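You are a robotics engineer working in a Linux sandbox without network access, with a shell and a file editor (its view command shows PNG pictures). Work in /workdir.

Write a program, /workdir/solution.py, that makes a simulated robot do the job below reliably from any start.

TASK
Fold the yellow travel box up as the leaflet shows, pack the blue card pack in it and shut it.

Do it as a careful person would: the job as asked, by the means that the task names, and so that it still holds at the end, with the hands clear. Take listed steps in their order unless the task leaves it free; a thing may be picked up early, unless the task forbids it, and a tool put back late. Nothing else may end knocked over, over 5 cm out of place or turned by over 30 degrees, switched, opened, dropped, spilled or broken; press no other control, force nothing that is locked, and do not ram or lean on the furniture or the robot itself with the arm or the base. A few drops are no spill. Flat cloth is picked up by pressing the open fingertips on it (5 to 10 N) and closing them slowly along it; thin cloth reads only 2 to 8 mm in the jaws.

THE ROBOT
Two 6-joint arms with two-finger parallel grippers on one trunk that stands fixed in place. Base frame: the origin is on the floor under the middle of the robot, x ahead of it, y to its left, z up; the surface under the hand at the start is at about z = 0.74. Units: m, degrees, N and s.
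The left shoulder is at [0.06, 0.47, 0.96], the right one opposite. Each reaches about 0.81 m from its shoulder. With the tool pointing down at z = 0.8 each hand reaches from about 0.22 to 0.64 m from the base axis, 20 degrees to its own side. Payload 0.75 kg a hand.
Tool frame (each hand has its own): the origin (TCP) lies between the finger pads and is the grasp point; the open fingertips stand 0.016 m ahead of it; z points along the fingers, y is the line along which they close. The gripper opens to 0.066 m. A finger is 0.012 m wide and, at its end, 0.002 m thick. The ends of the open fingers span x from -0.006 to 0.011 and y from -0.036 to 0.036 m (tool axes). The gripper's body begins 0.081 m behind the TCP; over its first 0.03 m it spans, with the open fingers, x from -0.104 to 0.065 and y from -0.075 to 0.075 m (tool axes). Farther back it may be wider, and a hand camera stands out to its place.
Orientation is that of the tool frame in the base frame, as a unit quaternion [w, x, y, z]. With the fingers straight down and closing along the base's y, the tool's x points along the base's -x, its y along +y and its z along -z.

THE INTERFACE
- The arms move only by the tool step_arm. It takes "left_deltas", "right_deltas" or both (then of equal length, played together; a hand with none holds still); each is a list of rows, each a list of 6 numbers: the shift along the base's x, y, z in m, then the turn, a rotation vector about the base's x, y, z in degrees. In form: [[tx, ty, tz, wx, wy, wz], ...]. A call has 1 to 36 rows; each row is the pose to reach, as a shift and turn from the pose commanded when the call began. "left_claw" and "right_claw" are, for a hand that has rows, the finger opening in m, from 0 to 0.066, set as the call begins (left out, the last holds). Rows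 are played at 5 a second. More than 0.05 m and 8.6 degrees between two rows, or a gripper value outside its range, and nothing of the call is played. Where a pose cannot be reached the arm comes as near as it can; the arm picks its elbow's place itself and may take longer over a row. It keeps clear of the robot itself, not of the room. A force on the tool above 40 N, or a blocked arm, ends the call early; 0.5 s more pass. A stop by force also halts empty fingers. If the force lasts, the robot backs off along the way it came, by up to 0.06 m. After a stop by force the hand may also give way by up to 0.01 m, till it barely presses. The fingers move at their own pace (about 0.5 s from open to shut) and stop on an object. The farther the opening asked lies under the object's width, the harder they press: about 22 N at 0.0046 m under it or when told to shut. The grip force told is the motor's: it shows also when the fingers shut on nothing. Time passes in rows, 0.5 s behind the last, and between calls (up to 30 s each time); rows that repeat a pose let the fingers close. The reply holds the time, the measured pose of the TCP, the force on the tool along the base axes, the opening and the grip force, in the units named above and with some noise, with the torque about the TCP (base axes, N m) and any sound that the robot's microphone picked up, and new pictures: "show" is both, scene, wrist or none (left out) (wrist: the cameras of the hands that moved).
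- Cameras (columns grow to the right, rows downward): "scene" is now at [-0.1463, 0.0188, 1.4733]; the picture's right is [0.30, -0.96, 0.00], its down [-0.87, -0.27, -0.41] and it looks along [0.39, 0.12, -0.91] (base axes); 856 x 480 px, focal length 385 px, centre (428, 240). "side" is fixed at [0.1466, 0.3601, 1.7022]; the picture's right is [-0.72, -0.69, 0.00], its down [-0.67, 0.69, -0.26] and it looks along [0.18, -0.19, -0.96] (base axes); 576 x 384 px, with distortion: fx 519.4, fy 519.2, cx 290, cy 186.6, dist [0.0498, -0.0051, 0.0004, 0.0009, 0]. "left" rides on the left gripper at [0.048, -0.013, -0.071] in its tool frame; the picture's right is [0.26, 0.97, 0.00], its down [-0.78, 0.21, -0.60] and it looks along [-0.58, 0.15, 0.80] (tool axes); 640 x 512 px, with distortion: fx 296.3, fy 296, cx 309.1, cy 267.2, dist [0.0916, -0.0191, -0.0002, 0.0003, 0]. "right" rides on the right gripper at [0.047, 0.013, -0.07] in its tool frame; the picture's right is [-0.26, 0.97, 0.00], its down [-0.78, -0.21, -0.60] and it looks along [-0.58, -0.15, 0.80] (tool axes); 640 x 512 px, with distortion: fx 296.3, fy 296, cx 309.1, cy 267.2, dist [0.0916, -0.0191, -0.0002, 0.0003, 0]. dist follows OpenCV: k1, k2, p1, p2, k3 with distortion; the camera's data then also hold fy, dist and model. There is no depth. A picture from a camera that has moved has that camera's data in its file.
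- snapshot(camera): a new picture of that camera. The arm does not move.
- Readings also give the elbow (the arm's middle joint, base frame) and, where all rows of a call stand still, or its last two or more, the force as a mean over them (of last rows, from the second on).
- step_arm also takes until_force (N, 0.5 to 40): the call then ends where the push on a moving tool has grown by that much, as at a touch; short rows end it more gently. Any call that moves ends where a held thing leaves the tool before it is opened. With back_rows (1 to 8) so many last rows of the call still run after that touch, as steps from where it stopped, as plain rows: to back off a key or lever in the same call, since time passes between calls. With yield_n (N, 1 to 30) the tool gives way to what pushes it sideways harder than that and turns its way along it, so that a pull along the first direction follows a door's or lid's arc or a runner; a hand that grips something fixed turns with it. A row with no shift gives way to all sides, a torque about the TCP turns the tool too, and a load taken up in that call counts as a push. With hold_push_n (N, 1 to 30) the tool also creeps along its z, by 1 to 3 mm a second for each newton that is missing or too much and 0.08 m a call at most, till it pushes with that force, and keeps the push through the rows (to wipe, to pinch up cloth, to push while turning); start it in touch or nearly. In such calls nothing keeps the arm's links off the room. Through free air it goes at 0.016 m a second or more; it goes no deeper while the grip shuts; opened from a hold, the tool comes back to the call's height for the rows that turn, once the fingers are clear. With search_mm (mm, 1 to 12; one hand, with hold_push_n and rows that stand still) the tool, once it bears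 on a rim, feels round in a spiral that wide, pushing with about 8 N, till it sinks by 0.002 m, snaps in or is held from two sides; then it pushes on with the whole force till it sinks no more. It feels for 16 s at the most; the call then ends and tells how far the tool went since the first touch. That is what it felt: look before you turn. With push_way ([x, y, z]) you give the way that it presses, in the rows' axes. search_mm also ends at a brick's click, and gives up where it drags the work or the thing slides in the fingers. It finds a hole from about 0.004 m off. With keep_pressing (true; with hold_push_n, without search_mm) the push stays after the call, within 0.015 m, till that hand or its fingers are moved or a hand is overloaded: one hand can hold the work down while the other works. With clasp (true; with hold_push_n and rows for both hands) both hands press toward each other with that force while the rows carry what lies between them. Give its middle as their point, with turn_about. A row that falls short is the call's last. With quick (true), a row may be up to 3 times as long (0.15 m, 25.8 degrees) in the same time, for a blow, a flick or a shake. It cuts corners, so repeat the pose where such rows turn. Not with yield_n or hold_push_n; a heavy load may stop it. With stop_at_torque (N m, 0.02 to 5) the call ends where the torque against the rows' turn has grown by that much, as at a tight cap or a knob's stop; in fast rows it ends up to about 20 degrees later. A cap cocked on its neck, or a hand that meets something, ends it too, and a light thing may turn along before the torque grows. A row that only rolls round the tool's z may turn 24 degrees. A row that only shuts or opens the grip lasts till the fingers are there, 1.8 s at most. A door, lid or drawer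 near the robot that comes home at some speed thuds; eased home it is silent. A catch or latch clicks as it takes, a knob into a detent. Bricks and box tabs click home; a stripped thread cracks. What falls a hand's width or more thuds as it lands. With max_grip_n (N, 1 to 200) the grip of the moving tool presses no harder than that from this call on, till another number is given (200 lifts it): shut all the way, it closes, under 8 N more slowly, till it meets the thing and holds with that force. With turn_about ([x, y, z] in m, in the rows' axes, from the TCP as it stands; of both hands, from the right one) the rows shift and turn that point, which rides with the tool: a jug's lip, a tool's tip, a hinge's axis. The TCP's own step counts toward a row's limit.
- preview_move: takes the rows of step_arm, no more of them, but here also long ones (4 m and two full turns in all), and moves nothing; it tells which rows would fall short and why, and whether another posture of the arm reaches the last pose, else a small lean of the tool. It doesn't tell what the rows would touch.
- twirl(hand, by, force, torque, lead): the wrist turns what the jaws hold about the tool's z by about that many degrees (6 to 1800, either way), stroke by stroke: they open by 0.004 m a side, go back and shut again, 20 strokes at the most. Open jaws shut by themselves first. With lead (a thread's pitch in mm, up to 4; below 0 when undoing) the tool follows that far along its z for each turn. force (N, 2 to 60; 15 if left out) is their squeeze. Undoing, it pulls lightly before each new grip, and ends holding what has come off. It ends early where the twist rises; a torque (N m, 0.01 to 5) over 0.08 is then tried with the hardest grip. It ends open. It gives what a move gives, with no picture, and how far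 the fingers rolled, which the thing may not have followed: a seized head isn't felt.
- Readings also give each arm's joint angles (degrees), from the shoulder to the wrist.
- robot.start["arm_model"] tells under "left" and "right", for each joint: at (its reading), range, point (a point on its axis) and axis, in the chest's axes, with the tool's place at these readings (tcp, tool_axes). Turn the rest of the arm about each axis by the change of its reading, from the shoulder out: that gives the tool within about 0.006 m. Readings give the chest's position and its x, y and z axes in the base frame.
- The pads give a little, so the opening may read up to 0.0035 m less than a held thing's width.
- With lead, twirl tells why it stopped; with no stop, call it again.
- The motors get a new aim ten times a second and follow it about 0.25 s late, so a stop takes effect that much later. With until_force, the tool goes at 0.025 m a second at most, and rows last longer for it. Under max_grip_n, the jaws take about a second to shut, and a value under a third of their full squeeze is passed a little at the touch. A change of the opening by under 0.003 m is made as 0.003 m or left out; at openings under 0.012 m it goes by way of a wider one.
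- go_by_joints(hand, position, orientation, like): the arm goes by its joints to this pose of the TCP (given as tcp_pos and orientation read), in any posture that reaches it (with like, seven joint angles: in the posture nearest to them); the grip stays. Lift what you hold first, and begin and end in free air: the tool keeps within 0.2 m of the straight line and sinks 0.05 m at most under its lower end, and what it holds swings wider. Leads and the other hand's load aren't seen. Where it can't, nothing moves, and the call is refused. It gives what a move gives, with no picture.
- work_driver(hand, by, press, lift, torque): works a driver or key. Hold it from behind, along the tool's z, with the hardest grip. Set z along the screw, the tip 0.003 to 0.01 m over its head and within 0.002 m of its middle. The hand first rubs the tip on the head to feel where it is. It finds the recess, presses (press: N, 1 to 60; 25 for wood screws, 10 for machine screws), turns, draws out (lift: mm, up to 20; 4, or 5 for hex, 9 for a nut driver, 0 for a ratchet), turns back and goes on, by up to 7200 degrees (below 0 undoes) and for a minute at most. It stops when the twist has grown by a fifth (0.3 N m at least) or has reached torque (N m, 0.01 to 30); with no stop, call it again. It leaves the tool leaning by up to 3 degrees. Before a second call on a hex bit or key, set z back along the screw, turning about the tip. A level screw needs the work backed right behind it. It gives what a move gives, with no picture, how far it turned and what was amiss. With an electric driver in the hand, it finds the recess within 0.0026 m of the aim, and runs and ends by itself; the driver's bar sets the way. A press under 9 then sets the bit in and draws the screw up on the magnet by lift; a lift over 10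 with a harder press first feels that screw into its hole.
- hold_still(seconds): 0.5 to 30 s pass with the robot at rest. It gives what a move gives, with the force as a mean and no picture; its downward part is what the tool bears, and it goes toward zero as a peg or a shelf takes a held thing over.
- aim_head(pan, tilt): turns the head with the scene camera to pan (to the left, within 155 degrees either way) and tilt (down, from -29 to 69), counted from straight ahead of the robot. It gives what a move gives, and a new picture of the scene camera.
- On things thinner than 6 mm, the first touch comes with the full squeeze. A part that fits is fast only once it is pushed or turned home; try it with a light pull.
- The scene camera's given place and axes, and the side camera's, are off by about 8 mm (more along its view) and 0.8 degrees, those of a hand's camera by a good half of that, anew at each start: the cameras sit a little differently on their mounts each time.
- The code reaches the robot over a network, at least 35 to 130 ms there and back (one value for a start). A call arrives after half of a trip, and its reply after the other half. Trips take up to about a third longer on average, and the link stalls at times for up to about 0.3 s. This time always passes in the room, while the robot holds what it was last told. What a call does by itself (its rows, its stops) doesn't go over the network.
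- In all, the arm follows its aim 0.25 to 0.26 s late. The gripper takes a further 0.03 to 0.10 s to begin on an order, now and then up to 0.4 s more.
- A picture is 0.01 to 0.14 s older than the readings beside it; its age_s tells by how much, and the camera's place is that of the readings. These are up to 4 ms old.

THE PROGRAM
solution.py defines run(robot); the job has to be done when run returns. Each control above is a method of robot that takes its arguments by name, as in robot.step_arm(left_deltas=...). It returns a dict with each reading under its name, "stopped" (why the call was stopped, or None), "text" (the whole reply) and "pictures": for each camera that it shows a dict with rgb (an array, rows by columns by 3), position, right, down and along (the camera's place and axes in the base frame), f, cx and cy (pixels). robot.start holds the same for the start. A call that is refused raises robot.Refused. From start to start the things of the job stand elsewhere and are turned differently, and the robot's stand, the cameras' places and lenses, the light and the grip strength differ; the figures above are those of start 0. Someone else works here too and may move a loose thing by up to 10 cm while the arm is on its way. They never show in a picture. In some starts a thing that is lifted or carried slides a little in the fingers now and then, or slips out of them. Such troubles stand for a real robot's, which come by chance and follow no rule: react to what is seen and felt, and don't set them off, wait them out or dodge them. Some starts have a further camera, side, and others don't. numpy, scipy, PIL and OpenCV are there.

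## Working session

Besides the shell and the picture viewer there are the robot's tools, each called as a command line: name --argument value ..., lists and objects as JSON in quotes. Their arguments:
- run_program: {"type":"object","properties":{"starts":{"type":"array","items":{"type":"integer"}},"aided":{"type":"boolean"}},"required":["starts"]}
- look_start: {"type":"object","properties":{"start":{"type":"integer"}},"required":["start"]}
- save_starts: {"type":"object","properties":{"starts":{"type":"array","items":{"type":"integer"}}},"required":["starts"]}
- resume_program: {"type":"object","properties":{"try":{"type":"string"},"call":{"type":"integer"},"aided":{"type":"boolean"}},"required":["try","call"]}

Start 0 reads:
t: 0.0
left_tcp_pos: [0.3223, 0.4771, 1.0033]
left_orientation: [-0.008, 0.001, 1.0, 0.0]
left_contact_force: [-1.0, -0.7, 0.8]
left_moment: [0.02, 0.01, -0.01]
left_grip_width: 0.066
left_gripper_force: 0.1
left_joint angles: [-1.5, -16.5, 0.0, 118.3, -0.1, 79.2, -1.6]
left_elbow: [0.0321, 0.469, 1.265]
right_tcp_pos: [0.2863, 0.0103, 0.9418]
right_orientation: [-0.006, -0.004, 1.0, -0.011]
right_contact_force: [0.0, 0.0, 0.6]
right_moment: [0.01, 0.0, -0.02]
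right_grip_width: 0.066
right_gripper_force: 0.0
right_joint angles: [64.7, 39.3, 0.0, 53.1, 0.1, 89.0, 64.2]
right_elbow: [0.1609, -0.2559, 1.154]
chest position: [0.0001, -0.0001, 0.9599]
chest axes: [[1.0, 0.0, 0.0], [0.0, 1.0, 0.0], [0.0, 0.0, 1.0]]
head pan, tilt: [17.2, 66.1]
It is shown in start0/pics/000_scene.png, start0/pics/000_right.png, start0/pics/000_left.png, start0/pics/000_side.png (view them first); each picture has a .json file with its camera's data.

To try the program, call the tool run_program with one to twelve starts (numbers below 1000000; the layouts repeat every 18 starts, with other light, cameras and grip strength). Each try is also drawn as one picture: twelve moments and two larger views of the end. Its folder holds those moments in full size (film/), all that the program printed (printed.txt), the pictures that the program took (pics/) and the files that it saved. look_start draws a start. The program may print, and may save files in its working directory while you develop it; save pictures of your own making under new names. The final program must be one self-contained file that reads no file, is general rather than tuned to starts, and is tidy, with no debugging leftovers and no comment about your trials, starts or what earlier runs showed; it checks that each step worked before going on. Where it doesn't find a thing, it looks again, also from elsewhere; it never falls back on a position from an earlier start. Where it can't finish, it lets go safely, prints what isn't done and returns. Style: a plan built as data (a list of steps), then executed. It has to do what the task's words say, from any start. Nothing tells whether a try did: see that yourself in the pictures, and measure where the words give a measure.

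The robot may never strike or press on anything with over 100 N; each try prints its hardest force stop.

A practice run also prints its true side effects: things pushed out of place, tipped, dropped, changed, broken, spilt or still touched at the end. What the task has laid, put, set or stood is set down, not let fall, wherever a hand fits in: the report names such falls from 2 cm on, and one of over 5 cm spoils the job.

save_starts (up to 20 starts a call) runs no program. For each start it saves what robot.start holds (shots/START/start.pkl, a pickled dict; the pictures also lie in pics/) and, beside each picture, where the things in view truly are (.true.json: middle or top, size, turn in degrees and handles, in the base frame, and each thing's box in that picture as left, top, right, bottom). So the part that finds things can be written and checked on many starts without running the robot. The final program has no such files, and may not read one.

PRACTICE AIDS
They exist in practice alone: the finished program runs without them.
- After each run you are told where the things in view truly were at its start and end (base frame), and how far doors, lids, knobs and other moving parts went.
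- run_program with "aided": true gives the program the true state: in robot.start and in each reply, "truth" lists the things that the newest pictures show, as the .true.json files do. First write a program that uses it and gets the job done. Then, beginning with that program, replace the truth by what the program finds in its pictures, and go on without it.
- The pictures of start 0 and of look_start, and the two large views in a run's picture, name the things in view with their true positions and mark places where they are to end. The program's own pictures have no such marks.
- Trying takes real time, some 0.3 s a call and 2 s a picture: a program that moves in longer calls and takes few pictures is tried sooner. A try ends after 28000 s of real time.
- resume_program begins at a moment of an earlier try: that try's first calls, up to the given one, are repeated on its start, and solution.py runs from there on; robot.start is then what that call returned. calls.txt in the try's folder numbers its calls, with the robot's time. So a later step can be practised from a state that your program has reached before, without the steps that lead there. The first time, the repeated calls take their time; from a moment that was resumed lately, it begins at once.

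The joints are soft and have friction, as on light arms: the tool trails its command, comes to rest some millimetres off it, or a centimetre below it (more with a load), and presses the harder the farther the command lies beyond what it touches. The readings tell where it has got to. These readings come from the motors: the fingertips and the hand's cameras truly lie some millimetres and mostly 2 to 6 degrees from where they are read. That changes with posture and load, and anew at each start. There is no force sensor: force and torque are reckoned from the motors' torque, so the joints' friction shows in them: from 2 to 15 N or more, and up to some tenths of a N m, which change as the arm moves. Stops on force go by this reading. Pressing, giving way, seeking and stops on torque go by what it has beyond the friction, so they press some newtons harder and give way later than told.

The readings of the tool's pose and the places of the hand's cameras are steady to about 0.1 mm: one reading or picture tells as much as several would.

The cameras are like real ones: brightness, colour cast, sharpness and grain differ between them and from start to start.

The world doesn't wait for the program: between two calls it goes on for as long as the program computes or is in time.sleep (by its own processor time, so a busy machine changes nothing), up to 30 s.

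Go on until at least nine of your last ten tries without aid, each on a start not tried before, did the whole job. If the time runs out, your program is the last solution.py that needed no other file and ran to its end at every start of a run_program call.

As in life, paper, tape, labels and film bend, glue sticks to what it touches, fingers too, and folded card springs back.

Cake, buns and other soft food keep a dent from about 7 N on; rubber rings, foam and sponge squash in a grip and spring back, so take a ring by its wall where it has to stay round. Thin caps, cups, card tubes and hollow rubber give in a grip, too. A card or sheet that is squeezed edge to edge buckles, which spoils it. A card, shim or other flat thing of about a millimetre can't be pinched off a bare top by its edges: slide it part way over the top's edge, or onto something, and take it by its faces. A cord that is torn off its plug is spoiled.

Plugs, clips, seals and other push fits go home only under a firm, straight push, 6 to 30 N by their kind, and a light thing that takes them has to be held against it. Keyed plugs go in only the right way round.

```bash
cd /workdir && ls -laR . | head -60 && for f in start0/pics/*.json; do echo $f; cat $f; echo; done; nproc; free -g; python3 --version
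```

```text
.:
total 16
drwxr-xr-x  4 agent agent 4096 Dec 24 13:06 .
drwxr-xr-x 22 root  root  4096 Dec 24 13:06 ..
drwxr-xr-x  2 agent agent 4096 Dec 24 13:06 pics
drwxr-xr-x  3 agent agent 4096 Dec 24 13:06 start0

./pics:
total 8
drwxr-xr-x 2 agent agent 4096 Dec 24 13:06 .
drwxr-xr-x 4 agent agent 4096 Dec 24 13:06 ..

./start0:
total 12
drwxr-xr-x 3 agent agent 4096 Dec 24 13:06 .
drwxr-xr-x 4 agent agent 4096 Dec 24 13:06 ..
drwxr-xr-x 2 agent agent 4096 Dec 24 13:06 pics

./start0/pics:
total 1768
drwxr-xr-x 2 agent agent   4096 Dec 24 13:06 .
drwxr-xr-x 3 agent agent   4096 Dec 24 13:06 ..
-rw-r--r-- 1 agent agent    277 Jan  1  1970 000_left.json
-rw-r--r-- 1 agent agent 482540 Jan  1  1970 000_left.png
-rw-r--r-- 1 agent agent    277 Jan  1  1970 000_right.json
-rw-r--r-- 1 agent agent 405909 Jan  1  1970 000_right.png
-rw-r--r-- 1 agent agent    199 Jan  1  1970 000_scene.json
-rw-r--r-- 1 agent agent 529542 Jan  1  1970 000_scene.png
-rw-r--r-- 1 agent agent    277 Jan  1  1970 000_side.json
-rw-r--r-- 1 agent agent 358963 Jan  1  1970 000_side.png
start0/pics/000_left.json
{"position": [0.2758, 0.4645, 1.0748], "right": [-0.2539, 0.9672, 0.0041], "down": [0.7854, 0.2037, 0.5845], "along": [0.5646, 0.1516, -0.8114], "f": 296.3, "cx": 309.1, "cy": 267.2, "fy": 296.0, "dist": [0.0916, -0.0191, -0.0002, 0.0003, 0], "model": "radial", "age_s": 0.045}
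start0/pics/000_right.json
{"position": [0.2398, 0.0243, 1.012], "right": [0.2486, 0.9683, -0.0248], "down": [0.7835, -0.186, 0.5929], "along": [0.5695, -0.1669, -0.8049], "f": 296.3, "cx": 309.1, "cy": 267.2, "fy": 296.0, "dist": [0.0916, -0.0191, -0.0002, 0.0003, 0], "model": "radial", "age_s": 0.022}
start0/pics/000_scene.json
{"position": [-0.1463, 0.0188, 1.4733], "right": [0.2957, -0.9553, 0.0], "down": [-0.8732, -0.2703, -0.4056], "along": [0.3874, 0.1199, -0.9141], "f": 385.0, "cx": 428.0, "cy": 240.0, "age_s": 0.052}
start0/pics/000_side.json
{"position": [0.1466, 0.3601, 1.7022], "right": [-0.7192, -0.6948, 0.0], "down": [-0.6701, 0.6938, -0.2639], "along": [0.1833, -0.1898, -0.9646], "f": 519.4, "cx": 290.0, "cy": 186.6, "fy": 519.2, "dist": [0.0498, -0.0051, 0.0004, 0.0009, 0], "model": "radial", "age_s": 0.026}
2
               total        used        free      shared  buff/cache   available
Mem:               3           0           3           0           0           3
Swap:              0           0           0
Python 3.13.15
```

View /workdir/start0/pics/000_scene.png

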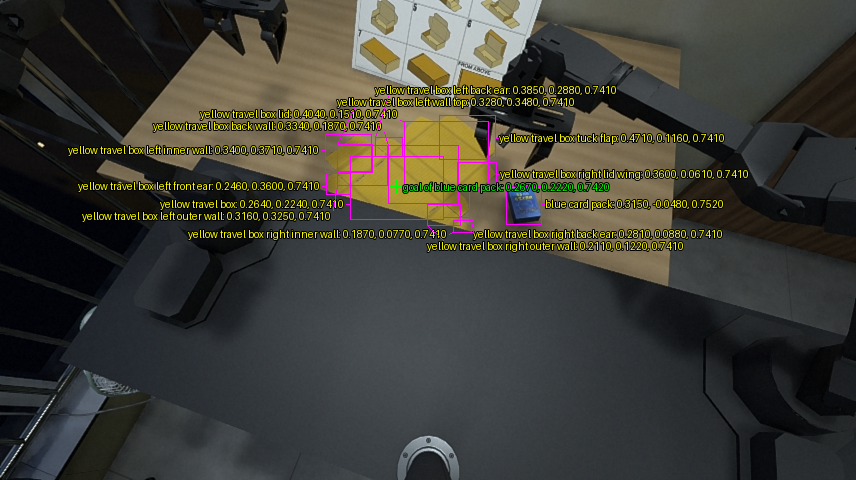

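View /workdir/start0/pics/000_right.png

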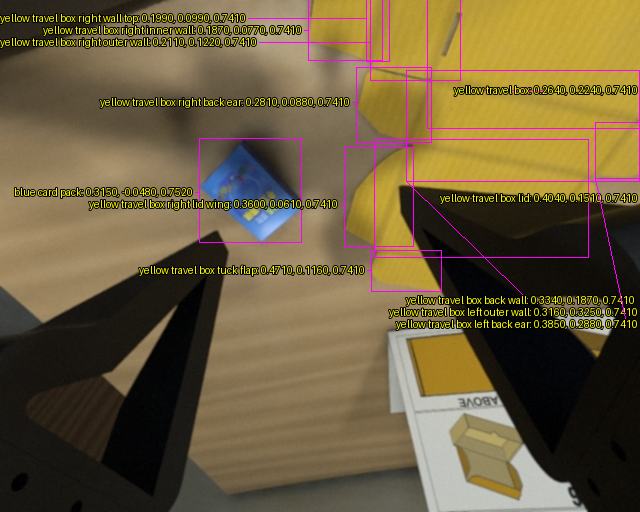

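View /workdir/start0/pics/000_left.png

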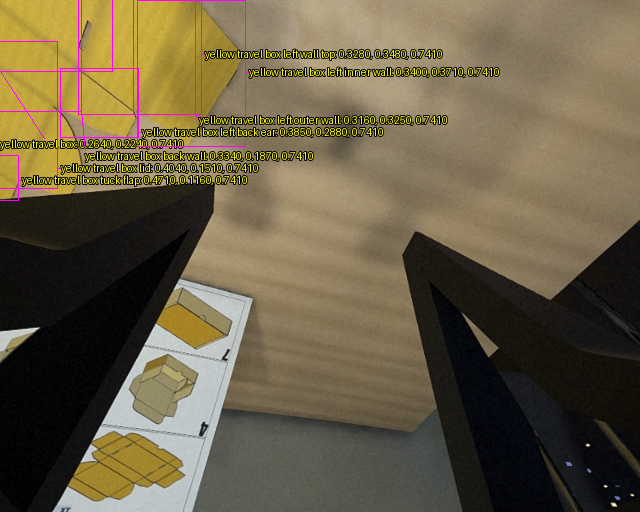

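View /workdir/start0/pics/000_side.png

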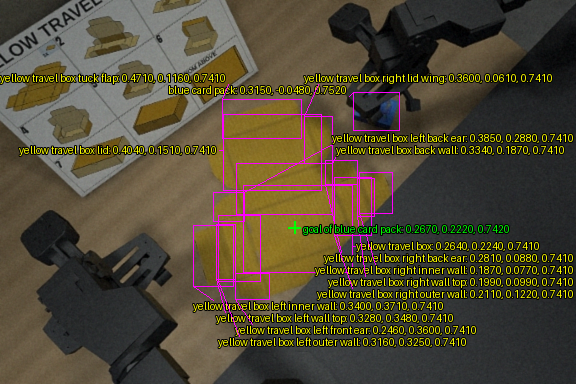

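save_starts --starts '[0,1,2,3,4,5,6,7,8,9,10,11,12,13,14,15,16,17]'

```text
shots/0: start.pkl, pics/000_scene.true.json, pics/000_right.true.json, pics/000_left.true.json, pics/000_side.true.json
shots/1: start.pkl, pics/000_scene.true.json, pics/000_right.true.json, pics/000_left.true.json, pics/000_side.true.json
shots/2: start.pkl, pics/000_scene.true.json, pics/000_right.true.json, pics/000_left.true.json, pics/000_side.true.json
shots/3: start.pkl, pics/000_scene.true.json, pics/000_right.true.json, pics/000_left.true.json, pics/000_side.true.json
shots/4: start.pkl, pics/000_scene.true.json, pics/000_right.true.json, pics/000_left.true.json, pics/000_side.true.json
shots/5: start.pkl, pics/000_scene.true.json, pics/000_right.true.json, pics/000_left.true.json, pics/000_side.true.json
shots/6: start.pkl, pics/000_scene.true.json, pics/000_right.true.json, pics/000_left.true.json, pics/000_side.true.json
shots/7: start.pkl, pics/000_scene.true.json, pics/000_right.true.json, pics/000_left.true.json, pics/000_side.true.json
shots/8: start.pkl, pics/000_scene.true.json, pics/000_right.true.json, pics/000_left.true.json, pics/000_side.true.json
shots/9: start.pkl, pics/000_scene.true.json, pics/000_right.true.json, pics/000_left.true.json, pics/000_side.true.json
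shots/10: start.pkl, pics/000_scene.true.json, pics/000_right.true.json, pics/000_left.true.json, pics/000_side.true.json
shots/11: start.pkl, pics/000_scene.true.json, pics/000_right.true.json, pics/000_left.true.json, pics/000_side.true.json
shots/12: start.pkl, pics/000_scene.true.json, pics/000_right.true.json, pics/000_left.true.json, pics/000_side.true.json
shots/13: start.pkl, pics/000_scene.true.json, pics/000_right.true.json, pics/000_left.true.json, pics/000_side.true.json
shots/14: start.pkl, pics/000_scene.true.json, pics/000_right.true.json, pics/000_left.true.json, pics/000_side.true.json
shots/15: start.pkl, pics/000_scene.true.json, pics/000_right.true.json, pics/000_left.true.json, pics/000_side.true.json
shots/16: start.pkl, pics/000_scene.true.json, pics/000_right.true.json, pics/000_left.true.json, pics/000_side.true.json
shots/17: start.pkl, pics/000_scene.true.json, pics/000_right.true.json, pics/000_left.true.json, pics/000_side.true.json
```

```bash
cd /workdir && ls -R shots/0 shots/1; for f in shots/0/pics/*.true.json; do echo $f; cat $f; echo; done; python3 -c "
import pickle
d=pickle.load(open('shots/0/start.pkl','rb'))
for k,v in d.items():
    if k=='pictures':
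        for c,p in v.items(): print(c,{a:(b if a!='rgb' else b.shape) for a,b in p.items()})
    else: print(k,v)
"
```

```text
shots/0:
pics
start.pkl

shots/0/pics:
000_left.json
000_left.png
000_left.true.json
000_right.json
000_right.png
000_right.true.json
000_scene.json
000_scene.png
000_scene.true.json
000_side.json
000_side.png
000_side.true.json

shots/1:
pics
start.pkl

shots/1/pics:
000_left.json
000_left.png
000_left.true.json
000_right.json
000_right.png
000_right.true.json
000_scene.json
000_scene.png
000_scene.true.json
000_side.json
000_side.png
000_side.true.json
shots/0/pics/000_left.true.json
{"time_s": 0.0, "things": [{"name": "yellow travel box", "centre": [0.264, 0.224, 0.741], "size": [0.181, 0.112, 0.002], "yaw": -117.0, "tilt": 0, "foot_top_z": [0.74, 0.742], "box": [-23, -12, 112, 71]}, {"name": "blue card pack", "centre": [0.315, -0.048, 0.752], "size": [0.054, 0.074, 0.024], "yaw": -65.0, "tilt": 0, "foot_top_z": [0.74, 0.764]}, {"name": "yellow travel box inside", "top": [0.267, 0.222, 0.742], "size": [0.142, 0.086], "yaw": -117.0}, {"name": "yellow travel box right back ear", "centre": [0.281, 0.088, 0.741], "handles": [[0.268, 0.072, 0.741]], "moves": "turns", "axis": [-0.89, 0.46, 0.0], "pivot": [0.294, 0.109, 0.741], "now": 0.0, "shut_open": [90.0, 0.0]}, {"name": "yellow travel box right lid wing", "centre": [0.36, 0.061, 0.741], "handles": [[0.365, 0.043, 0.741]], "moves": "turns", "axis": [-0.89, 0.46, 0.0], "pivot": [0.365, 0.078, 0.741], "now": 0.0, "shut_open": [90.0, 0.0]}, {"name": "yellow travel box right inner wall", "centre": [0.187, 0.077, 0.741], "handles": [[0.18, 0.063, 0.741]], "moves": "turns", "axis": [-0.89, 0.46, 0.0], "pivot": [0.198, 0.097, 0.741], "now": 0.0, "shut_open": [90.0, 0.0]}, {"name": "yellow travel box right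 wall top", "centre": [0.199, 0.099, 0.741], "moves": "turns", "axis": [-0.89, 0.46, 0.0], "pivot": [0.2, 0.102, 0.741], "now": 0.0, "shut_open": [90.0, 0.0]}, {"name": "yellow travel box right outer wall", "centre": [0.211, 0.122, 0.741], "moves": "turns", "axis": [-0.89, 0.46, 0.0], "pivot": [0.222, 0.143, 0.741], "now": 0.0, "shut_open": [90.0, 0.0]}, {"name": "yellow travel box back wall", "centre": [0.334, 0.187, 0.741], "moves": "turns", "axis": [-0.46, -0.89, 0.0], "pivot": [0.313, 0.198, 0.741], "now": -0.0, "shut_open": [90.0, 0.0], "box": [-41, -13, 81, 111]}, {"name": "yellow travel box lid", "centre": [0.404, 0.151, 0.741], "moves": "turns", "axis": [-0.46, -0.89, 0.0], "pivot": [0.355, 0.176, 0.741], "now": -0.0, "shut_open": [90.0, 0.0], "box": [-39, 41, 57, 188]}, {"name": "yellow travel box left inner wall", "centre": [0.34, 0.371, 0.741], "handles": [[0.347, 0.385, 0.741]], "moves": "turns", "axis": [0.89, -0.46, 0.0], "pivot": [0.329, 0.35, 0.741], "now": 0.0, "shut_open": [90.0, 0.0], "box": [137, 0, 245, 146]}, {"name": "yellow travel box left wall top", "centre": [0.328, 0.348, 0.741], "moves": "turns", "axis": [0.89, -0.46, 0.0], "pivot": [0.327, 0.346, 0.741], "now": 0.0, "shut_open": [90.0, 0.0], "box": [133, -5, 201, 114]}, {"name": "yellow travel box tuck flap", "centre": [0.471, 0.116, 0.741], "handles": [[0.482, 0.111, 0.741]], "moves": "turns", "axis": [-0.46, -0.89, 0.0], "pivot": [0.452, 0.126, 0.741], "now": -0.0, "shut_open": [90.0, 0.0], "box": [-35, 155, 18, 200]}, {"name": "yellow travel box left front ear", "centre": [0.246, 0.36, 0.741], "handles": [[0.259, 0.375, 0.741]], "moves": "turns", "axis": [0.89, -0.46, 0.0], "pivot": [0.233, 0.339, 0.741], "now": -0.0, "shut_open": [90.0, 0.0]}, {"name": "yellow travel box left outer wall",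 "centre": [0.316, 0.325, 0.741], "moves": "turns", "axis": [0.89, -0.46, 0.0], "pivot": [0.305, 0.304, 0.741], "now": -0.0, "shut_open": [90.0, 0.0], "box": [78, -8, 195, 114]}, {"name": "yellow travel box left back ear", "centre": [0.385, 0.288, 0.741], "handles": [[0.39, 0.307, 0.741]], "moves": "turns", "axis": [0.89, -0.46, 0.0], "pivot": [0.375, 0.266, 0.741], "now": 0.0, "shut_open": [90.0, 0.0], "box": [60, 68, 138, 137]}]}
shots/0/pics/000_right.true.json
{"time_s": 0.0, "things": [{"name": "yellow travel box", "centre": [0.264, 0.224, 0.741], "size": [0.181, 0.112, 0.002], "yaw": -117.0, "tilt": 0, "foot_top_z": [0.74, 0.742], "box": [427, -13, 660, 128]}, {"name": "blue card pack", "centre": [0.315, -0.048, 0.752], "size": [0.054, 0.074, 0.024], "yaw": -65.0, "tilt": 0, "foot_top_z": [0.74, 0.764], "box": [199, 138, 301, 242]}, {"name": "yellow travel box inside", "top": [0.267, 0.222, 0.742], "size": [0.142, 0.086], "yaw": -117.0}, {"name": "yellow travel box right back ear", "centre": [0.281, 0.088, 0.741], "handles": [[0.268, 0.072, 0.741]], "moves": "turns", "axis": [-0.89, 0.46, 0.0], "pivot": [0.294, 0.109, 0.741], "now": 0.0, "shut_open": [90.0, 0.0], "box": [356, 67, 431, 142]}, {"name": "yellow travel box right lid wing", "centre": [0.36, 0.061, 0.741], "handles": [[0.365, 0.043, 0.741]], "moves": "turns", "axis": [-0.89, 0.46, 0.0], "pivot": [0.365, 0.078, 0.741], "now": 0.0, "shut_open": [90.0, 0.0], "box": [344, 147, 413, 246]}, {"name": "yellow travel box right inner wall", "centre": [0.187, 0.077, 0.741], "handles": [[0.18, 0.063, 0.741]], "moves": "turns", "axis": [-0.89, 0.46, 0.0], "pivot": [0.198, 0.097, 0.741], "now": 0.0, "shut_open": [90.0, 0.0], "box": [308, -2, 382, 60]}, {"name": "yellow travel box right wall top", "centre": [0.199, 0.099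, 0.741], "moves": "turns", "axis": [-0.89, 0.46, 0.0], "pivot": [0.2, 0.102, 0.741], "now": 0.0, "shut_open": [90.0, 0.0], "box": [366, -2, 389, 61]}, {"name": "yellow travel box right outer wall", "centre": [0.211, 0.122, 0.741], "moves": "turns", "axis": [-0.89, 0.46, 0.0], "pivot": [0.222, 0.143, 0.741], "now": 0.0, "shut_open": [90.0, 0.0], "box": [370, -4, 460, 80]}, {"name": "yellow travel box back wall", "centre": [0.334, 0.187, 0.741], "moves": "turns", "axis": [-0.46, -0.89, 0.0], "pivot": [0.313, 0.198, 0.741], "now": -0.0, "shut_open": [90.0, 0.0], "box": [406, 70, 639, 181]}, {"name": "yellow travel box lid", "centre": [0.404, 0.151, 0.741], "moves": "turns", "axis": [-0.46, -0.89, 0.0], "pivot": [0.355, 0.176, 0.741], "now": -0.0, "shut_open": [90.0, 0.0], "box": [374, 139, 588, 257]}, {"name": "yellow travel box left inner wall", "centre": [0.34, 0.371, 0.741], "handles": [[0.347, 0.385, 0.741]], "moves": "turns", "axis": [0.89, -0.46, 0.0], "pivot": [0.329, 0.35, 0.741], "now": 0.0, "shut_open": [90.0, 0.0]}, {"name": "yellow travel box left wall top", "centre": [0.328, 0.348, 0.741], "moves": "turns", "axis": [0.89, -0.46, 0.0], "pivot": [0.327, 0.346, 0.741], "now": 0.0, "shut_open": [90.0, 0.0]}, {"name": "yellow travel box tuck flap", "centre": [0.471, 0.116, 0.741], "handles": [[0.482, 0.111, 0.741]], "moves": "turns", "axis": [-0.46, -0.89, 0.0], "pivot": [0.452, 0.126, 0.741], "now": -0.0, "shut_open": [90.0, 0.0], "box": [371, 250, 441, 291]}, {"name": "yellow travel box left front ear", "centre": [0.246, 0.36, 0.741], "handles": [[0.259, 0.375, 0.741]], "moves": "turns", "axis": [0.89, -0.46, 0.0], "pivot": [0.233, 0.339, 0.741], "now": -0.0, "shut_open": [90.0, 0.0]}, {"name": "yellow travel box left outer wall", "centre": [0.316, 0.325, 0.741],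 "moves": "turns", "axis": [0.89, -0.46, 0.0], "pivot": [0.305, 0.304, 0.741], "now": -0.0, "shut_open": [90.0, 0.0], "box": [640, 100, 656, 124]}, {"name": "yellow travel box left back ear", "centre": [0.385, 0.288, 0.741], "handles": [[0.39, 0.307, 0.741]], "moves": "turns", "axis": [0.89, -0.46, 0.0], "pivot": [0.375, 0.266, 0.741], "now": 0.0, "shut_open": [90.0, 0.0], "box": [595, 122, 655, 178]}]}
shots/0/pics/000_scene.true.json
{"time_s": 0.0, "things": [{"name": "yellow travel box", "centre": [0.264, 0.224, 0.741], "size": [0.181, 0.112, 0.002], "yaw": -117.0, "tilt": 0, "foot_top_z": [0.74, 0.742], "box": [350, 156, 443, 219]}, {"name": "blue card pack", "centre": [0.315, -0.048, 0.752], "size": [0.054, 0.074, 0.024], "yaw": -65.0, "tilt": 0, "foot_top_z": [0.74, 0.764], "box": [506, 186, 541, 224]}, {"name": "yellow travel box inside", "top": [0.267, 0.222, 0.742], "size": [0.142, 0.086], "yaw": -117.0}, {"name": "yellow travel box right back ear", "centre": [0.281, 0.088, 0.741], "handles": [[0.268, 0.072, 0.741]], "moves": "turns", "axis": [-0.89, 0.46, 0.0], "pivot": [0.294, 0.109, 0.741], "now": 0.0, "shut_open": [90.0, 0.0], "box": [443, 191, 469, 217]}, {"name": "yellow travel box right lid wing", "centre": [0.36, 0.061, 0.741], "handles": [[0.365, 0.043, 0.741]], "moves": "turns", "axis": [-0.89, 0.46, 0.0], "pivot": [0.365, 0.078, 0.741], "now": 0.0, "shut_open": [90.0, 0.0], "box": [457, 162, 496, 190]}, {"name": "yellow travel box right inner wall", "centre": [0.187, 0.077, 0.741], "handles": [[0.18, 0.063, 0.741]], "moves": "turns", "axis": [-0.89, 0.46, 0.0], "pivot": [0.198, 0.097, 0.741], "now": 0.0, "shut_open": [90.0, 0.0], "box": [453, 220, 473, 232]}, {"name": "yellow travel box right wall top", "centre": [0.199, 0.099, 0.741], "moves": "turns",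 "axis": [-0.89, 0.46, 0.0], "pivot": [0.2, 0.102, 0.741], "now": 0.0, "shut_open": [90.0, 0.0]}, {"name": "yellow travel box right outer wall", "centre": [0.211, 0.122, 0.741], "moves": "turns", "axis": [-0.89, 0.46, 0.0], "pivot": [0.222, 0.143, 0.741], "now": 0.0, "shut_open": [90.0, 0.0], "box": [427, 204, 460, 225]}, {"name": "yellow travel box back wall", "centre": [0.334, 0.187, 0.741], "moves": "turns", "axis": [-0.46, -0.89, 0.0], "pivot": [0.313, 0.198, 0.741], "now": -0.0, "shut_open": [90.0, 0.0], "box": [388, 145, 458, 203]}, {"name": "yellow travel box lid", "centre": [0.404, 0.151, 0.741], "moves": "turns", "axis": [-0.46, -0.89, 0.0], "pivot": [0.355, 0.176, 0.741], "now": -0.0, "shut_open": [90.0, 0.0], "box": [404, 121, 488, 189]}, {"name": "yellow travel box left inner wall", "centre": [0.34, 0.371, 0.741], "handles": [[0.347, 0.385, 0.741]], "moves": "turns", "axis": [0.89, -0.46, 0.0], "pivot": [0.329, 0.35, 0.741], "now": 0.0, "shut_open": [90.0, 0.0], "box": [325, 134, 371, 171]}, {"name": "yellow travel box left wall top", "centre": [0.328, 0.348, 0.741], "moves": "turns", "axis": [0.89, -0.46, 0.0], "pivot": [0.327, 0.346, 0.741], "now": 0.0, "shut_open": [90.0, 0.0], "box": [337, 144, 372, 172]}, {"name": "yellow travel box tuck flap", "centre": [0.471, 0.116, 0.741], "handles": [[0.482, 0.111, 0.741]], "moves": "turns", "axis": [-0.46, -0.89, 0.0], "pivot": [0.452, 0.126, 0.741], "now": -0.0, "shut_open": [90.0, 0.0], "box": [439, 115, 495, 159]}, {"name": "yellow travel box left front ear", "centre": [0.246, 0.36, 0.741], "handles": [[0.259, 0.375, 0.741]], "moves": "turns", "axis": [0.89, -0.46, 0.0], "pivot": [0.233, 0.339, 0.741], "now": -0.0, "shut_open": [90.0, 0.0], "box": [326, 173, 350, 194]}, {"name": "yellow travel box left outer wall",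 "centre": [0.316, 0.325, 0.741], "moves": "turns", "axis": [0.89, -0.46, 0.0], "pivot": [0.305, 0.304, 0.741], "now": -0.0, "shut_open": [90.0, 0.0], "box": [337, 145, 387, 185]}, {"name": "yellow travel box left back ear", "centre": [0.385, 0.288, 0.741], "handles": [[0.39, 0.307, 0.741]], "moves": "turns", "axis": [0.89, -0.46, 0.0], "pivot": [0.375, 0.266, 0.741], "now": 0.0, "shut_open": [90.0, 0.0], "box": [375, 137, 402, 156]}]}
shots/0/pics/000_side.true.json
{"time_s": 0.0, "things": [{"name": "yellow travel box", "centre": [0.264, 0.224, 0.741], "size": [0.181, 0.112, 0.002], "yaw": -117.0, "tilt": 0, "foot_top_z": [0.74, 0.742], "box": [243, 185, 352, 272]}, {"name": "blue card pack", "centre": [0.315, -0.048, 0.752], "size": [0.054, 0.074, 0.024], "yaw": -65.0, "tilt": 0, "foot_top_z": [0.74, 0.764], "box": [353, 92, 399, 130]}, {"name": "yellow travel box inside", "top": [0.267, 0.222, 0.742], "size": [0.142, 0.086], "yaw": -117.0}, {"name": "yellow travel box right back ear", "centre": [0.281, 0.088, 0.741], "handles": [[0.268, 0.072, 0.741]], "moves": "turns", "axis": [-0.89, 0.46, 0.0], "pivot": [0.294, 0.109, 0.741], "now": 0.0, "shut_open": [90.0, 0.0], "box": [325, 160, 357, 184]}, {"name": "yellow travel box right lid wing", "centre": [0.36, 0.061, 0.741], "handles": [[0.365, 0.043, 0.741]], "moves": "turns", "axis": [-0.89, 0.46, 0.0], "pivot": [0.365, 0.078, 0.741], "now": 0.0, "shut_open": [90.0, 0.0], "box": [304, 116, 332, 163]}, {"name": "yellow travel box right inner wall", "centre": [0.187, 0.077, 0.741], "handles": [[0.18, 0.063, 0.741]], "moves": "turns", "axis": [-0.89, 0.46, 0.0], "pivot": [0.198, 0.097, 0.741], "now": 0.0, "shut_open": [90.0, 0.0], "box": [359, 172, 392, 213]}, {"name": "yellow travel box right wall top", "centre": [0.199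, 0.099, 0.741], "moves": "turns", "axis": [-0.89, 0.46, 0.0], "pivot": [0.2, 0.102, 0.741], "now": 0.0, "shut_open": [90.0, 0.0], "box": [357, 178, 374, 216]}, {"name": "yellow travel box right outer wall", "centre": [0.211, 0.122, 0.741], "moves": "turns", "axis": [-0.89, 0.46, 0.0], "pivot": [0.222, 0.143, 0.741], "now": 0.0, "shut_open": [90.0, 0.0], "box": [334, 177, 371, 235]}, {"name": "yellow travel box back wall", "centre": [0.334, 0.187, 0.741], "moves": "turns", "axis": [-0.46, -0.89, 0.0], "pivot": [0.313, 0.198, 0.741], "now": -0.0, "shut_open": [90.0, 0.0], "box": [236, 163, 332, 214]}, {"name": "yellow travel box lid", "centre": [0.404, 0.151, 0.741], "moves": "turns", "axis": [-0.46, -0.89, 0.0], "pivot": [0.355, 0.176, 0.741], "now": -0.0, "shut_open": [90.0, 0.0], "box": [223, 114, 321, 190]}, {"name": "yellow travel box left inner wall", "centre": [0.34, 0.371, 0.741], "handles": [[0.347, 0.385, 0.741]], "moves": "turns", "axis": [0.89, -0.46, 0.0], "pivot": [0.329, 0.35, 0.741], "now": 0.0, "shut_open": [90.0, 0.0], "box": [193, 225, 233, 286]}, {"name": "yellow travel box left wall top", "centre": [0.328, 0.348, 0.741], "moves": "turns", "axis": [0.89, -0.46, 0.0], "pivot": [0.327, 0.346, 0.741], "now": 0.0, "shut_open": [90.0, 0.0], "box": [216, 224, 235, 279]}, {"name": "yellow travel box tuck flap", "centre": [0.471, 0.116, 0.741], "handles": [[0.482, 0.111, 0.741]], "moves": "turns", "axis": [-0.46, -0.89, 0.0], "pivot": [0.452, 0.126, 0.741], "now": -0.0, "shut_open": [90.0, 0.0], "box": [222, 99, 301, 138]}, {"name": "yellow travel box left front ear", "centre": [0.246, 0.36, 0.741], "handles": [[0.259, 0.375, 0.741]], "moves": "turns", "axis": [0.89, -0.46, 0.0], "pivot": [0.233, 0.339, 0.741], "now": -0.0, "shut_open": [90.0, 0.0], "box": [235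, 273, 269, 299]}, {"name": "yellow travel box left outer wall", "centre": [0.316, 0.325, 0.741], "moves": "turns", "axis": [0.89, -0.46, 0.0], "pivot": [0.305, 0.304, 0.741], "now": -0.0, "shut_open": [90.0, 0.0], "box": [218, 215, 260, 281]}, {"name": "yellow travel box left back ear", "centre": [0.385, 0.288, 0.741], "handles": [[0.39, 0.307, 0.741]], "moves": "turns", "axis": [0.89, -0.46, 0.0], "pivot": [0.375, 0.266, 0.741], "now": 0.0, "shut_open": [90.0, 0.0], "box": [213, 192, 244, 221]}]}
stopped None
text t: 0.0
left_tcp_pos: [0.3223, 0.4771, 1.0033]
left_orientation: [-0.008, 0.001, 1.0, 0.0]
left_contact_force: [-1.0, -0.7, 0.8]
left_moment: [0.02, 0.01, -0.01]
left_grip_width: 0.066
left_gripper_force: 0.1
left_joint angles: [-1.5, -16.5, 0.0, 118.3, -0.1, 79.2, -1.6]
left_elbow: [0.0321, 0.469, 1.265]
right_tcp_pos: [0.2863, 0.0103, 0.9418]
right_orientation: [-0.006, -0.004, 1.0, -0.011]
right_contact_force: [0.0, 0.0, 0.6]
right_moment: [0.01, 0.0, -0.02]
right_grip_width: 0.066
right_gripper_force: 0.0
right_joint angles: [64.7, 39.3, 0.0, 53.1, 0.1, 89.0, 64.2]
right_elbow: [0.1609, -0.2559, 1.154]
chest position: [0.0001, -0.0001, 0.9599]
chest axes: [[1.0, 0.0, 0.0], [0.0, 1.0, 0.0], [0.0, 0.0, 1.0]]
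head pan, tilt: [17.2, 66.1]
t 0.0
left_tcp_pos [0.3223, 0.4771, 1.0033]
left_orientation [-0.008, 0.001, 1.0, 0.0]
left_contact_force [-1.0, -0.7, 0.8]
left_moment [0.02, 0.01, -0.01]
left_grip_width 0.066
left_gripper_force 0.1
left_joint angles [-1.5, -16.5, 0.0, 118.3, -0.1, 79.2, -1.6]
left_elbow [0.0321, 0.469, 1.265]
right_tcp_pos [0.2863, 0.0103, 0.9418]
right_orientation [-0.006, -0.004, 1.0, -0.011]
right_contact_force [0.0, 0.0, 0.6]
right_moment [0.01, 0.0, -0.02]
right_grip_width 0.066
right_gripper_force 0.0
right_joint angles [64.7, 39.3, 0.0, 53.1, 0.1, 89.0, 64.2]
right_elbow [0.1609, -0.2559, 1.154]
chest position [0.0001, -0.0001, 0.9599]
chest axes [[1.0, 0.0, 0.0], [0.0, 1.0, 0.0], [0.0, 0.0, 1.0]]
head pan, tilt [17.2, 66.1]
scene {'position': array([-0.1463,  0.0188,  1.4733]), 'right': array([ 0.2957, -0.9553,  0.    ]), 'down': array([-0.8732, -0.2703, -0.4056]), 'along': array([ 0.3874,  0.1199, -0.9141]), 'f': 385.0, 'cx': 428.0, 'cy': 240.0, 'age_s': 0.052, 'rgb': (480, 856, 3)}
right {'position': array([0.2398, 0.0243, 1.012 ]), 'right': array([ 0.2486,  0.9683, -0.0248]), 'down': array([ 0.7835, -0.186 ,  0.5929]), 'along': array([ 0.5695, -0.1669, -0.8049]), 'f': 296.3, 'cx': 309.1, 'cy': 267.2, 'fy': 296.0, 'dist': array([ 0.0916, -0.0191, -0.0002,  0.0003,  0.    ]), 'model': 'radial', 'age_s': 0.022, 'rgb': (512, 640, 3)}
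left {'position': array([0.2758, 0.4645, 1.0748]), 'right': array([-0.2539,  0.9672,  0.0041]), 'down': array([0.7854, 0.2037, 0.5845]), 'along': array([ 0.5646,  0.1516, -0.8114]), 'f': 296.3, 'cx': 309.1, 'cy': 267.2, 'fy': 296.0, 'dist': array([ 0.0916, -0.0191, -0.0002,  0.0003,  0.    ]), 'model': 'radial', 'age_s': 0.045, 'rgb': (512, 640, 3)}
side {'position': array([0.1466, 0.3601, 1.7022]), 'right': array([-0.7192, -0.6948,  0.    ]), 'down': array([-0.6701,  0.6938, -0.2639]), 'along': array([ 0.1833, -0.1898, -0.9646]), 'f': 519.4, 'cx': 290.0, 'cy': 186.6, 'fy': 519.2, 'dist': array([ 0.0498, -0.0051,  0.0004,  0.0009,  0.    ]), 'model': 'radial', 'age_s': 0.026, 'rgb': (384, 576, 3)}
arm_model {'left': {'at': [-1.5, -16.48, 0.0, 118.31, -0.06, 79.15, -1.59], 'range': [[-175.0, 175.0], [-104.0, 70.0], [0.0, 0.0], [2.0, 178.0], [-175.0, 175.0], [-105.0, 126.0], [-175.0, 175.0]], 'point': [[0.06, 0.47, -0.0481], [0.06, 0.47, 0.0], [0.06, 0.47, 0.0], [0.032, 0.4693, 0.3046], [0.2277, 0.4744, 0.2636], [0.3255, 0.477, 0.243], [0.3237, 0.477, 0.1383]], 'axis': [[0.0, 0.0, -1.0], [-0.0262, 0.9997, 0.0], [0.0, 0.0, 0.0], [-0.0262, 0.9997, 0.0], [-0.9784, -0.0257, 0.2051], [-0.026, 0.9997, 0.0011], [0.0173, -0.0006, 0.9999]], 'slides': [False, False, False, False, False, False, False], 'tcp': [0.3222, 0.4771, 0.0433], 'tool_axes': [[-0.9999, 0.0009, 0.0165], [0.0009, 1.0, 0.0006], [-0.0165, 0.0006, -0.9999]]}, 'right': {'at': [64.75, 39.35, 0.0, 53.1, 0.08, 89.0, 64.2], 'range': [[-175.0, 175.0], [-104.0, 70.0], [0.0, 0.0], [2.0, 178.0], [-175.0, 175.0], [-105.0, 126.0], [-175.0, 175.0]], 'point': [[0.06, -0.47, -0.048], [0.06, -0.47, 0.0], [0.06, -0.47, 0.0], [0.1608, -0.2563, 0.1942], [0.246, -0.0756, 0.1857], [0.2887, 0.0148, 0.1814], [0.2874, 0.0124, 0.0767]], 'axis':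 [[0.0, 0.0, 1.0], [-0.9044, 0.4266, 0.0], [0.0, 0.0, 0.0], [-0.9044, 0.4266, 0.0], [0.4262, 0.9036, -0.0427], [-0.9044, 0.4267, 0.0014], [-0.0121, -0.0223, -0.9997]], 'slides': [False, False, False, False, False, False, False], 'tcp': [0.2863, 0.0103, -0.0183], 'tool_axes': [[-0.9999, -0.0086, 0.0115], [-0.0088, 0.9997, -0.0222], [-0.0113, -0.0223, -0.9997]]}}
```

View /workdir/shots/0/pics/000_side.png

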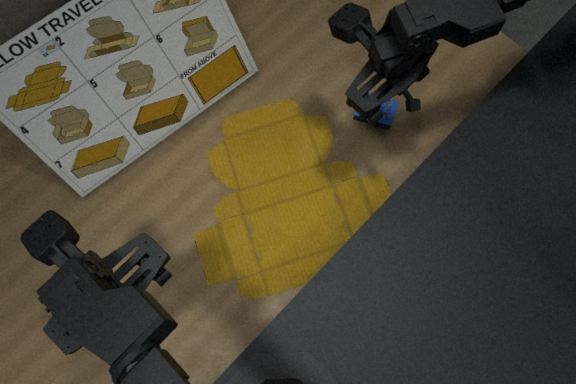

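View /workdir/shots/0/pics/000_scene.png

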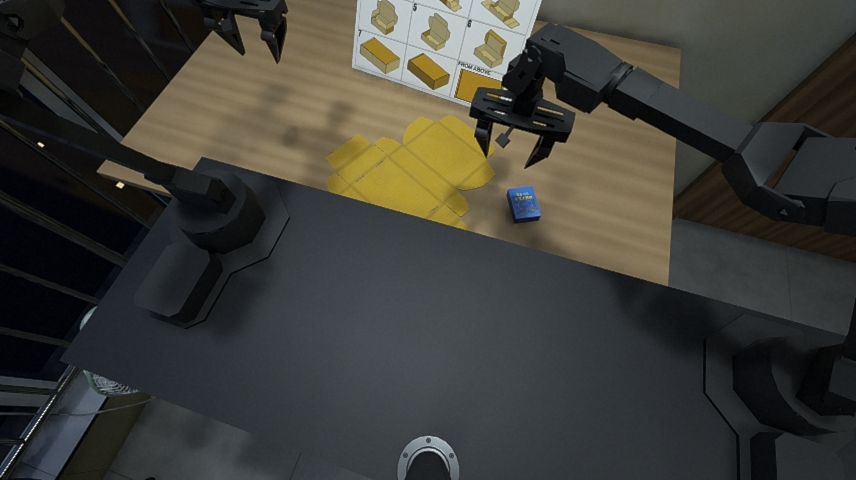

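```bash
cd /workdir && python3 -c "
import json,glob,pickle,numpy as np
from PIL import Image
for s in range(18):
    d=pickle.load(open(f'shots/{s}/start.pkl','rb'))
    th={}
    for f in glob.glob(f'shots/{s}/pics/*.true.json'):
        for t in json.load(open(f))['things']: th[t['name']]=t
    b=th['yellow travel box'];p=th.get('blue card pack')
    print(s,b['centre'],b['size'],b['yaw'],'| pack',p and (p['centre'],p['size'],p['yaw']),'inside',th['yellow travel box inside']['size'], d['left_tcp_pos'],d['right_tcp_pos'],list(d['pictures']),d['head pan, tilt'], [n for n in th if 'yellow' not in n and 'blue' not in n])
ims=[Image.open(f'shots/{s}/pics/000_scene.png') for s in range(18)]
for k in range(2):
    W=Image.new('RGB',(3*640,3*360))
    for i in range(9):
        W.paste(ims[9*k+i].resize((640,360)),((i%3)*640,(i//3)*360))
    W.save(f'pics/all{k}.png')
"
```

```text
0 [0.264, 0.224, 0.741] [0.181, 0.112, 0.002] -117.0 | pack ([0.315, -0.048, 0.752], [0.054, 0.074, 0.024], -65.0) inside [0.142, 0.086] [0.3223, 0.4771, 1.0033] [0.2863, 0.0103, 0.9418] ['scene', 'right', 'left', 'side'] [17.2, 66.1] []
1 [0.344, 0.161, 0.741] [0.181, 0.112, 0.002] -84.0 | pack ([0.366, -0.159, 0.752], [0.054, 0.074, 0.024], -93.0) inside [0.142, 0.086] [0.3925, 0.3158, 1.0079] [0.3394, -0.095, 1.0125] ['scene', 'right', 'left', 'side'] [1.0, 63.7] []
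2 [0.379, 0.239, 0.741] [0.181, 0.112, 0.002] -58.0 | pack ([0.422, -0.052, 0.752], [0.054, 0.074, 0.024], -74.0) inside [0.142, 0.086] [0.4392, 0.3863, 0.9826] [0.2857, 0.0202, 0.9776] ['scene', 'right', 'left', 'side'] [14.6, 54.0] []
3 [0.32, 0.227, 0.741] [0.181, 0.112, 0.002] -88.0 | pack ([0.326, -0.077, 0.752], [0.054, 0.074, 0.024], -121.0) inside [0.142, 0.086] [0.3694, 0.36, 1.0183] [0.2875, -0.014, 1.0466] ['scene', 'right', 'left', 'side'] [18.7, 59.7] []
4 [0.338, 0.138, 0.741] [0.181, 0.112, 0.002] -115.0 | pack ([0.384, -0.179, 0.752], [0.054, 0.074, 0.024], -95.0) inside [0.142, 0.086] [0.4025, 0.2431, 1.0284] [0.2821, -0.06, 1.0704] ['scene', 'right', 'left', 'side'] [16.4, 57.3] []
5 [0.252, 0.172, 0.741] [0.181, 0.112, 0.002] -124.0 | pack ([0.324, -0.128, 0.752], [0.054, 0.074, 0.024], -71.0) inside [0.142, 0.086] [0.3677, 0.299, 0.9698] [0.3474, -0.0535, 1.0218] ['scene', 'right', 'left', 'side'] [7.6, 49.3] []
6 [0.353, 0.141, 0.741] [0.181, 0.112, 0.002] -51.0 | pack ([0.401, -0.103, 0.752], [0.054, 0.074, 0.024], -70.0) inside [0.142, 0.086] [0.3741, 0.2372, 1.005] [0.3423, -0.0826, 0.9798] ['scene', 'right', 'left', 'side'] [-7.3, 61.8] []
7 [0.233, 0.184, 0.741] [0.181, 0.112, 0.002] -96.0 | pack ([0.325, -0.046, 0.752], [0.054, 0.074, 0.024], -80.0) inside [0.142, 0.086] [0.3271, 0.3637, 0.9965] [0.2859, 0.0185, 0.942] ['scene', 'right', 'left', 'side'] [39.4, 58.2] []
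8 [0.328, 0.211, 0.741] [0.181, 0.112, 0.002] -54.0 | pack ([0.323, -0.13, 0.752], [0.054, 0.074, 0.024], -105.0) inside [0.142, 0.086] [0.3183, 0.3249, 1.0694] [0.287, 0.0006, 0.9987] ['scene', 'right', 'left', 'side'] [31.3, 49.3] []
9 [0.285, 0.012, 0.741] [0.181, 0.112, 0.002] -73.0 | pack ([0.357, -0.223, 0.752], [0.054, 0.074, 0.024], -120.0) inside [0.142, 0.086] [0.3372, 0.1045, 1.0073] [0.34, -0.2434, 1.0043] ['scene', 'right', 'left', 'side'] [-31.3, 49.8] []
10 [0.398, 0.168, 0.741] [0.181, 0.112, 0.002] -76.0 | pack ([0.419, -0.208, 0.752], [0.054, 0.074, 0.024], -86.0) inside [0.142, 0.086] [0.335, 0.2503, 1.0398] [0.277, -0.0801, 1.051] ['scene', 'right', 'left', 'side'] [-15.0, 56.7] []
11 [0.426, 0.14, 0.741] [0.181, 0.112, 0.002] -52.0 | pack ([0.419, -0.144, 0.752], [0.054, 0.074, 0.024], -61.0) inside [0.142, 0.086] [0.4027, 0.2815, 1.0305] [0.2824, -0.0592, 1.0558] ['scene', 'right', 'left', 'side'] [-18.5, 44.2] []
12 [0.367, 0.253, 0.741] [0.181, 0.112, 0.002] -84.0 | pack ([0.419, -0.06, 0.752], [0.054, 0.074, 0.024], -89.0) inside [0.142, 0.086] [0.3668, 0.4515, 1.0562] [0.4023, -0.582, 0.9339] ['scene', 'right', 'left', 'side'] [13.6, 49.4] []
13 [0.368, 0.112, 0.741] [0.181, 0.112, 0.002] -109.0 | pack ([0.396, -0.156, 0.752], [0.054, 0.074, 0.024], -81.0) inside [0.142, 0.086] [0.3618, 0.2095, 0.9908] [0.2745, -0.0895, 1.0592] ['scene', 'right', 'left', 'side'] [-10.5, 66.1] []
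14 [0.298, 0.186, 0.741] [0.181, 0.112, 0.002] -51.0 | pack ([0.374, -0.108, 0.752], [0.054, 0.074, 0.024], -60.0) inside [0.142, 0.086] [0.3581, 0.3203, 1.0585] [0.2875, 0.0001, 1.0479] ['scene', 'right', 'left', 'side'] [29.0, 53.8] []
15 [0.299, 0.077, 0.741] [0.181, 0.112, 0.002] -70.0 | pack ([0.332, -0.166, 0.752], [0.054, 0.074, 0.024], -111.0) inside [0.142, 0.086] [0.33, 0.1273, 1.0396] [0.2644, -0.1179, 1.0707] ['scene', 'right', 'left', 'side'] [-15.9, 59.1] []
16 [0.331, 0.125, 0.741] [0.181, 0.112, 0.002] -85.0 | pack ([0.399, -0.17, 0.752], [0.054, 0.074, 0.024], -113.0) inside [0.142, 0.086] [0.3726, 0.189, 1.0024] [0.3462, -0.0601, 0.9782] ['scene', 'right', 'left', 'side'] [-12.5, 62.7] []
17 [0.309, 0.116, 0.741] [0.181, 0.112, 0.002] -114.0 | pack ([0.376, -0.179, 0.752], [0.054, 0.074, 0.024], -62.0) inside [0.142, 0.086] [0.3189, 0.1538, 1.0418] [0.3421, -0.0842, 0.9921] ['scene', 'right', 'left', 'side'] [-11.7, 67.7] []
```

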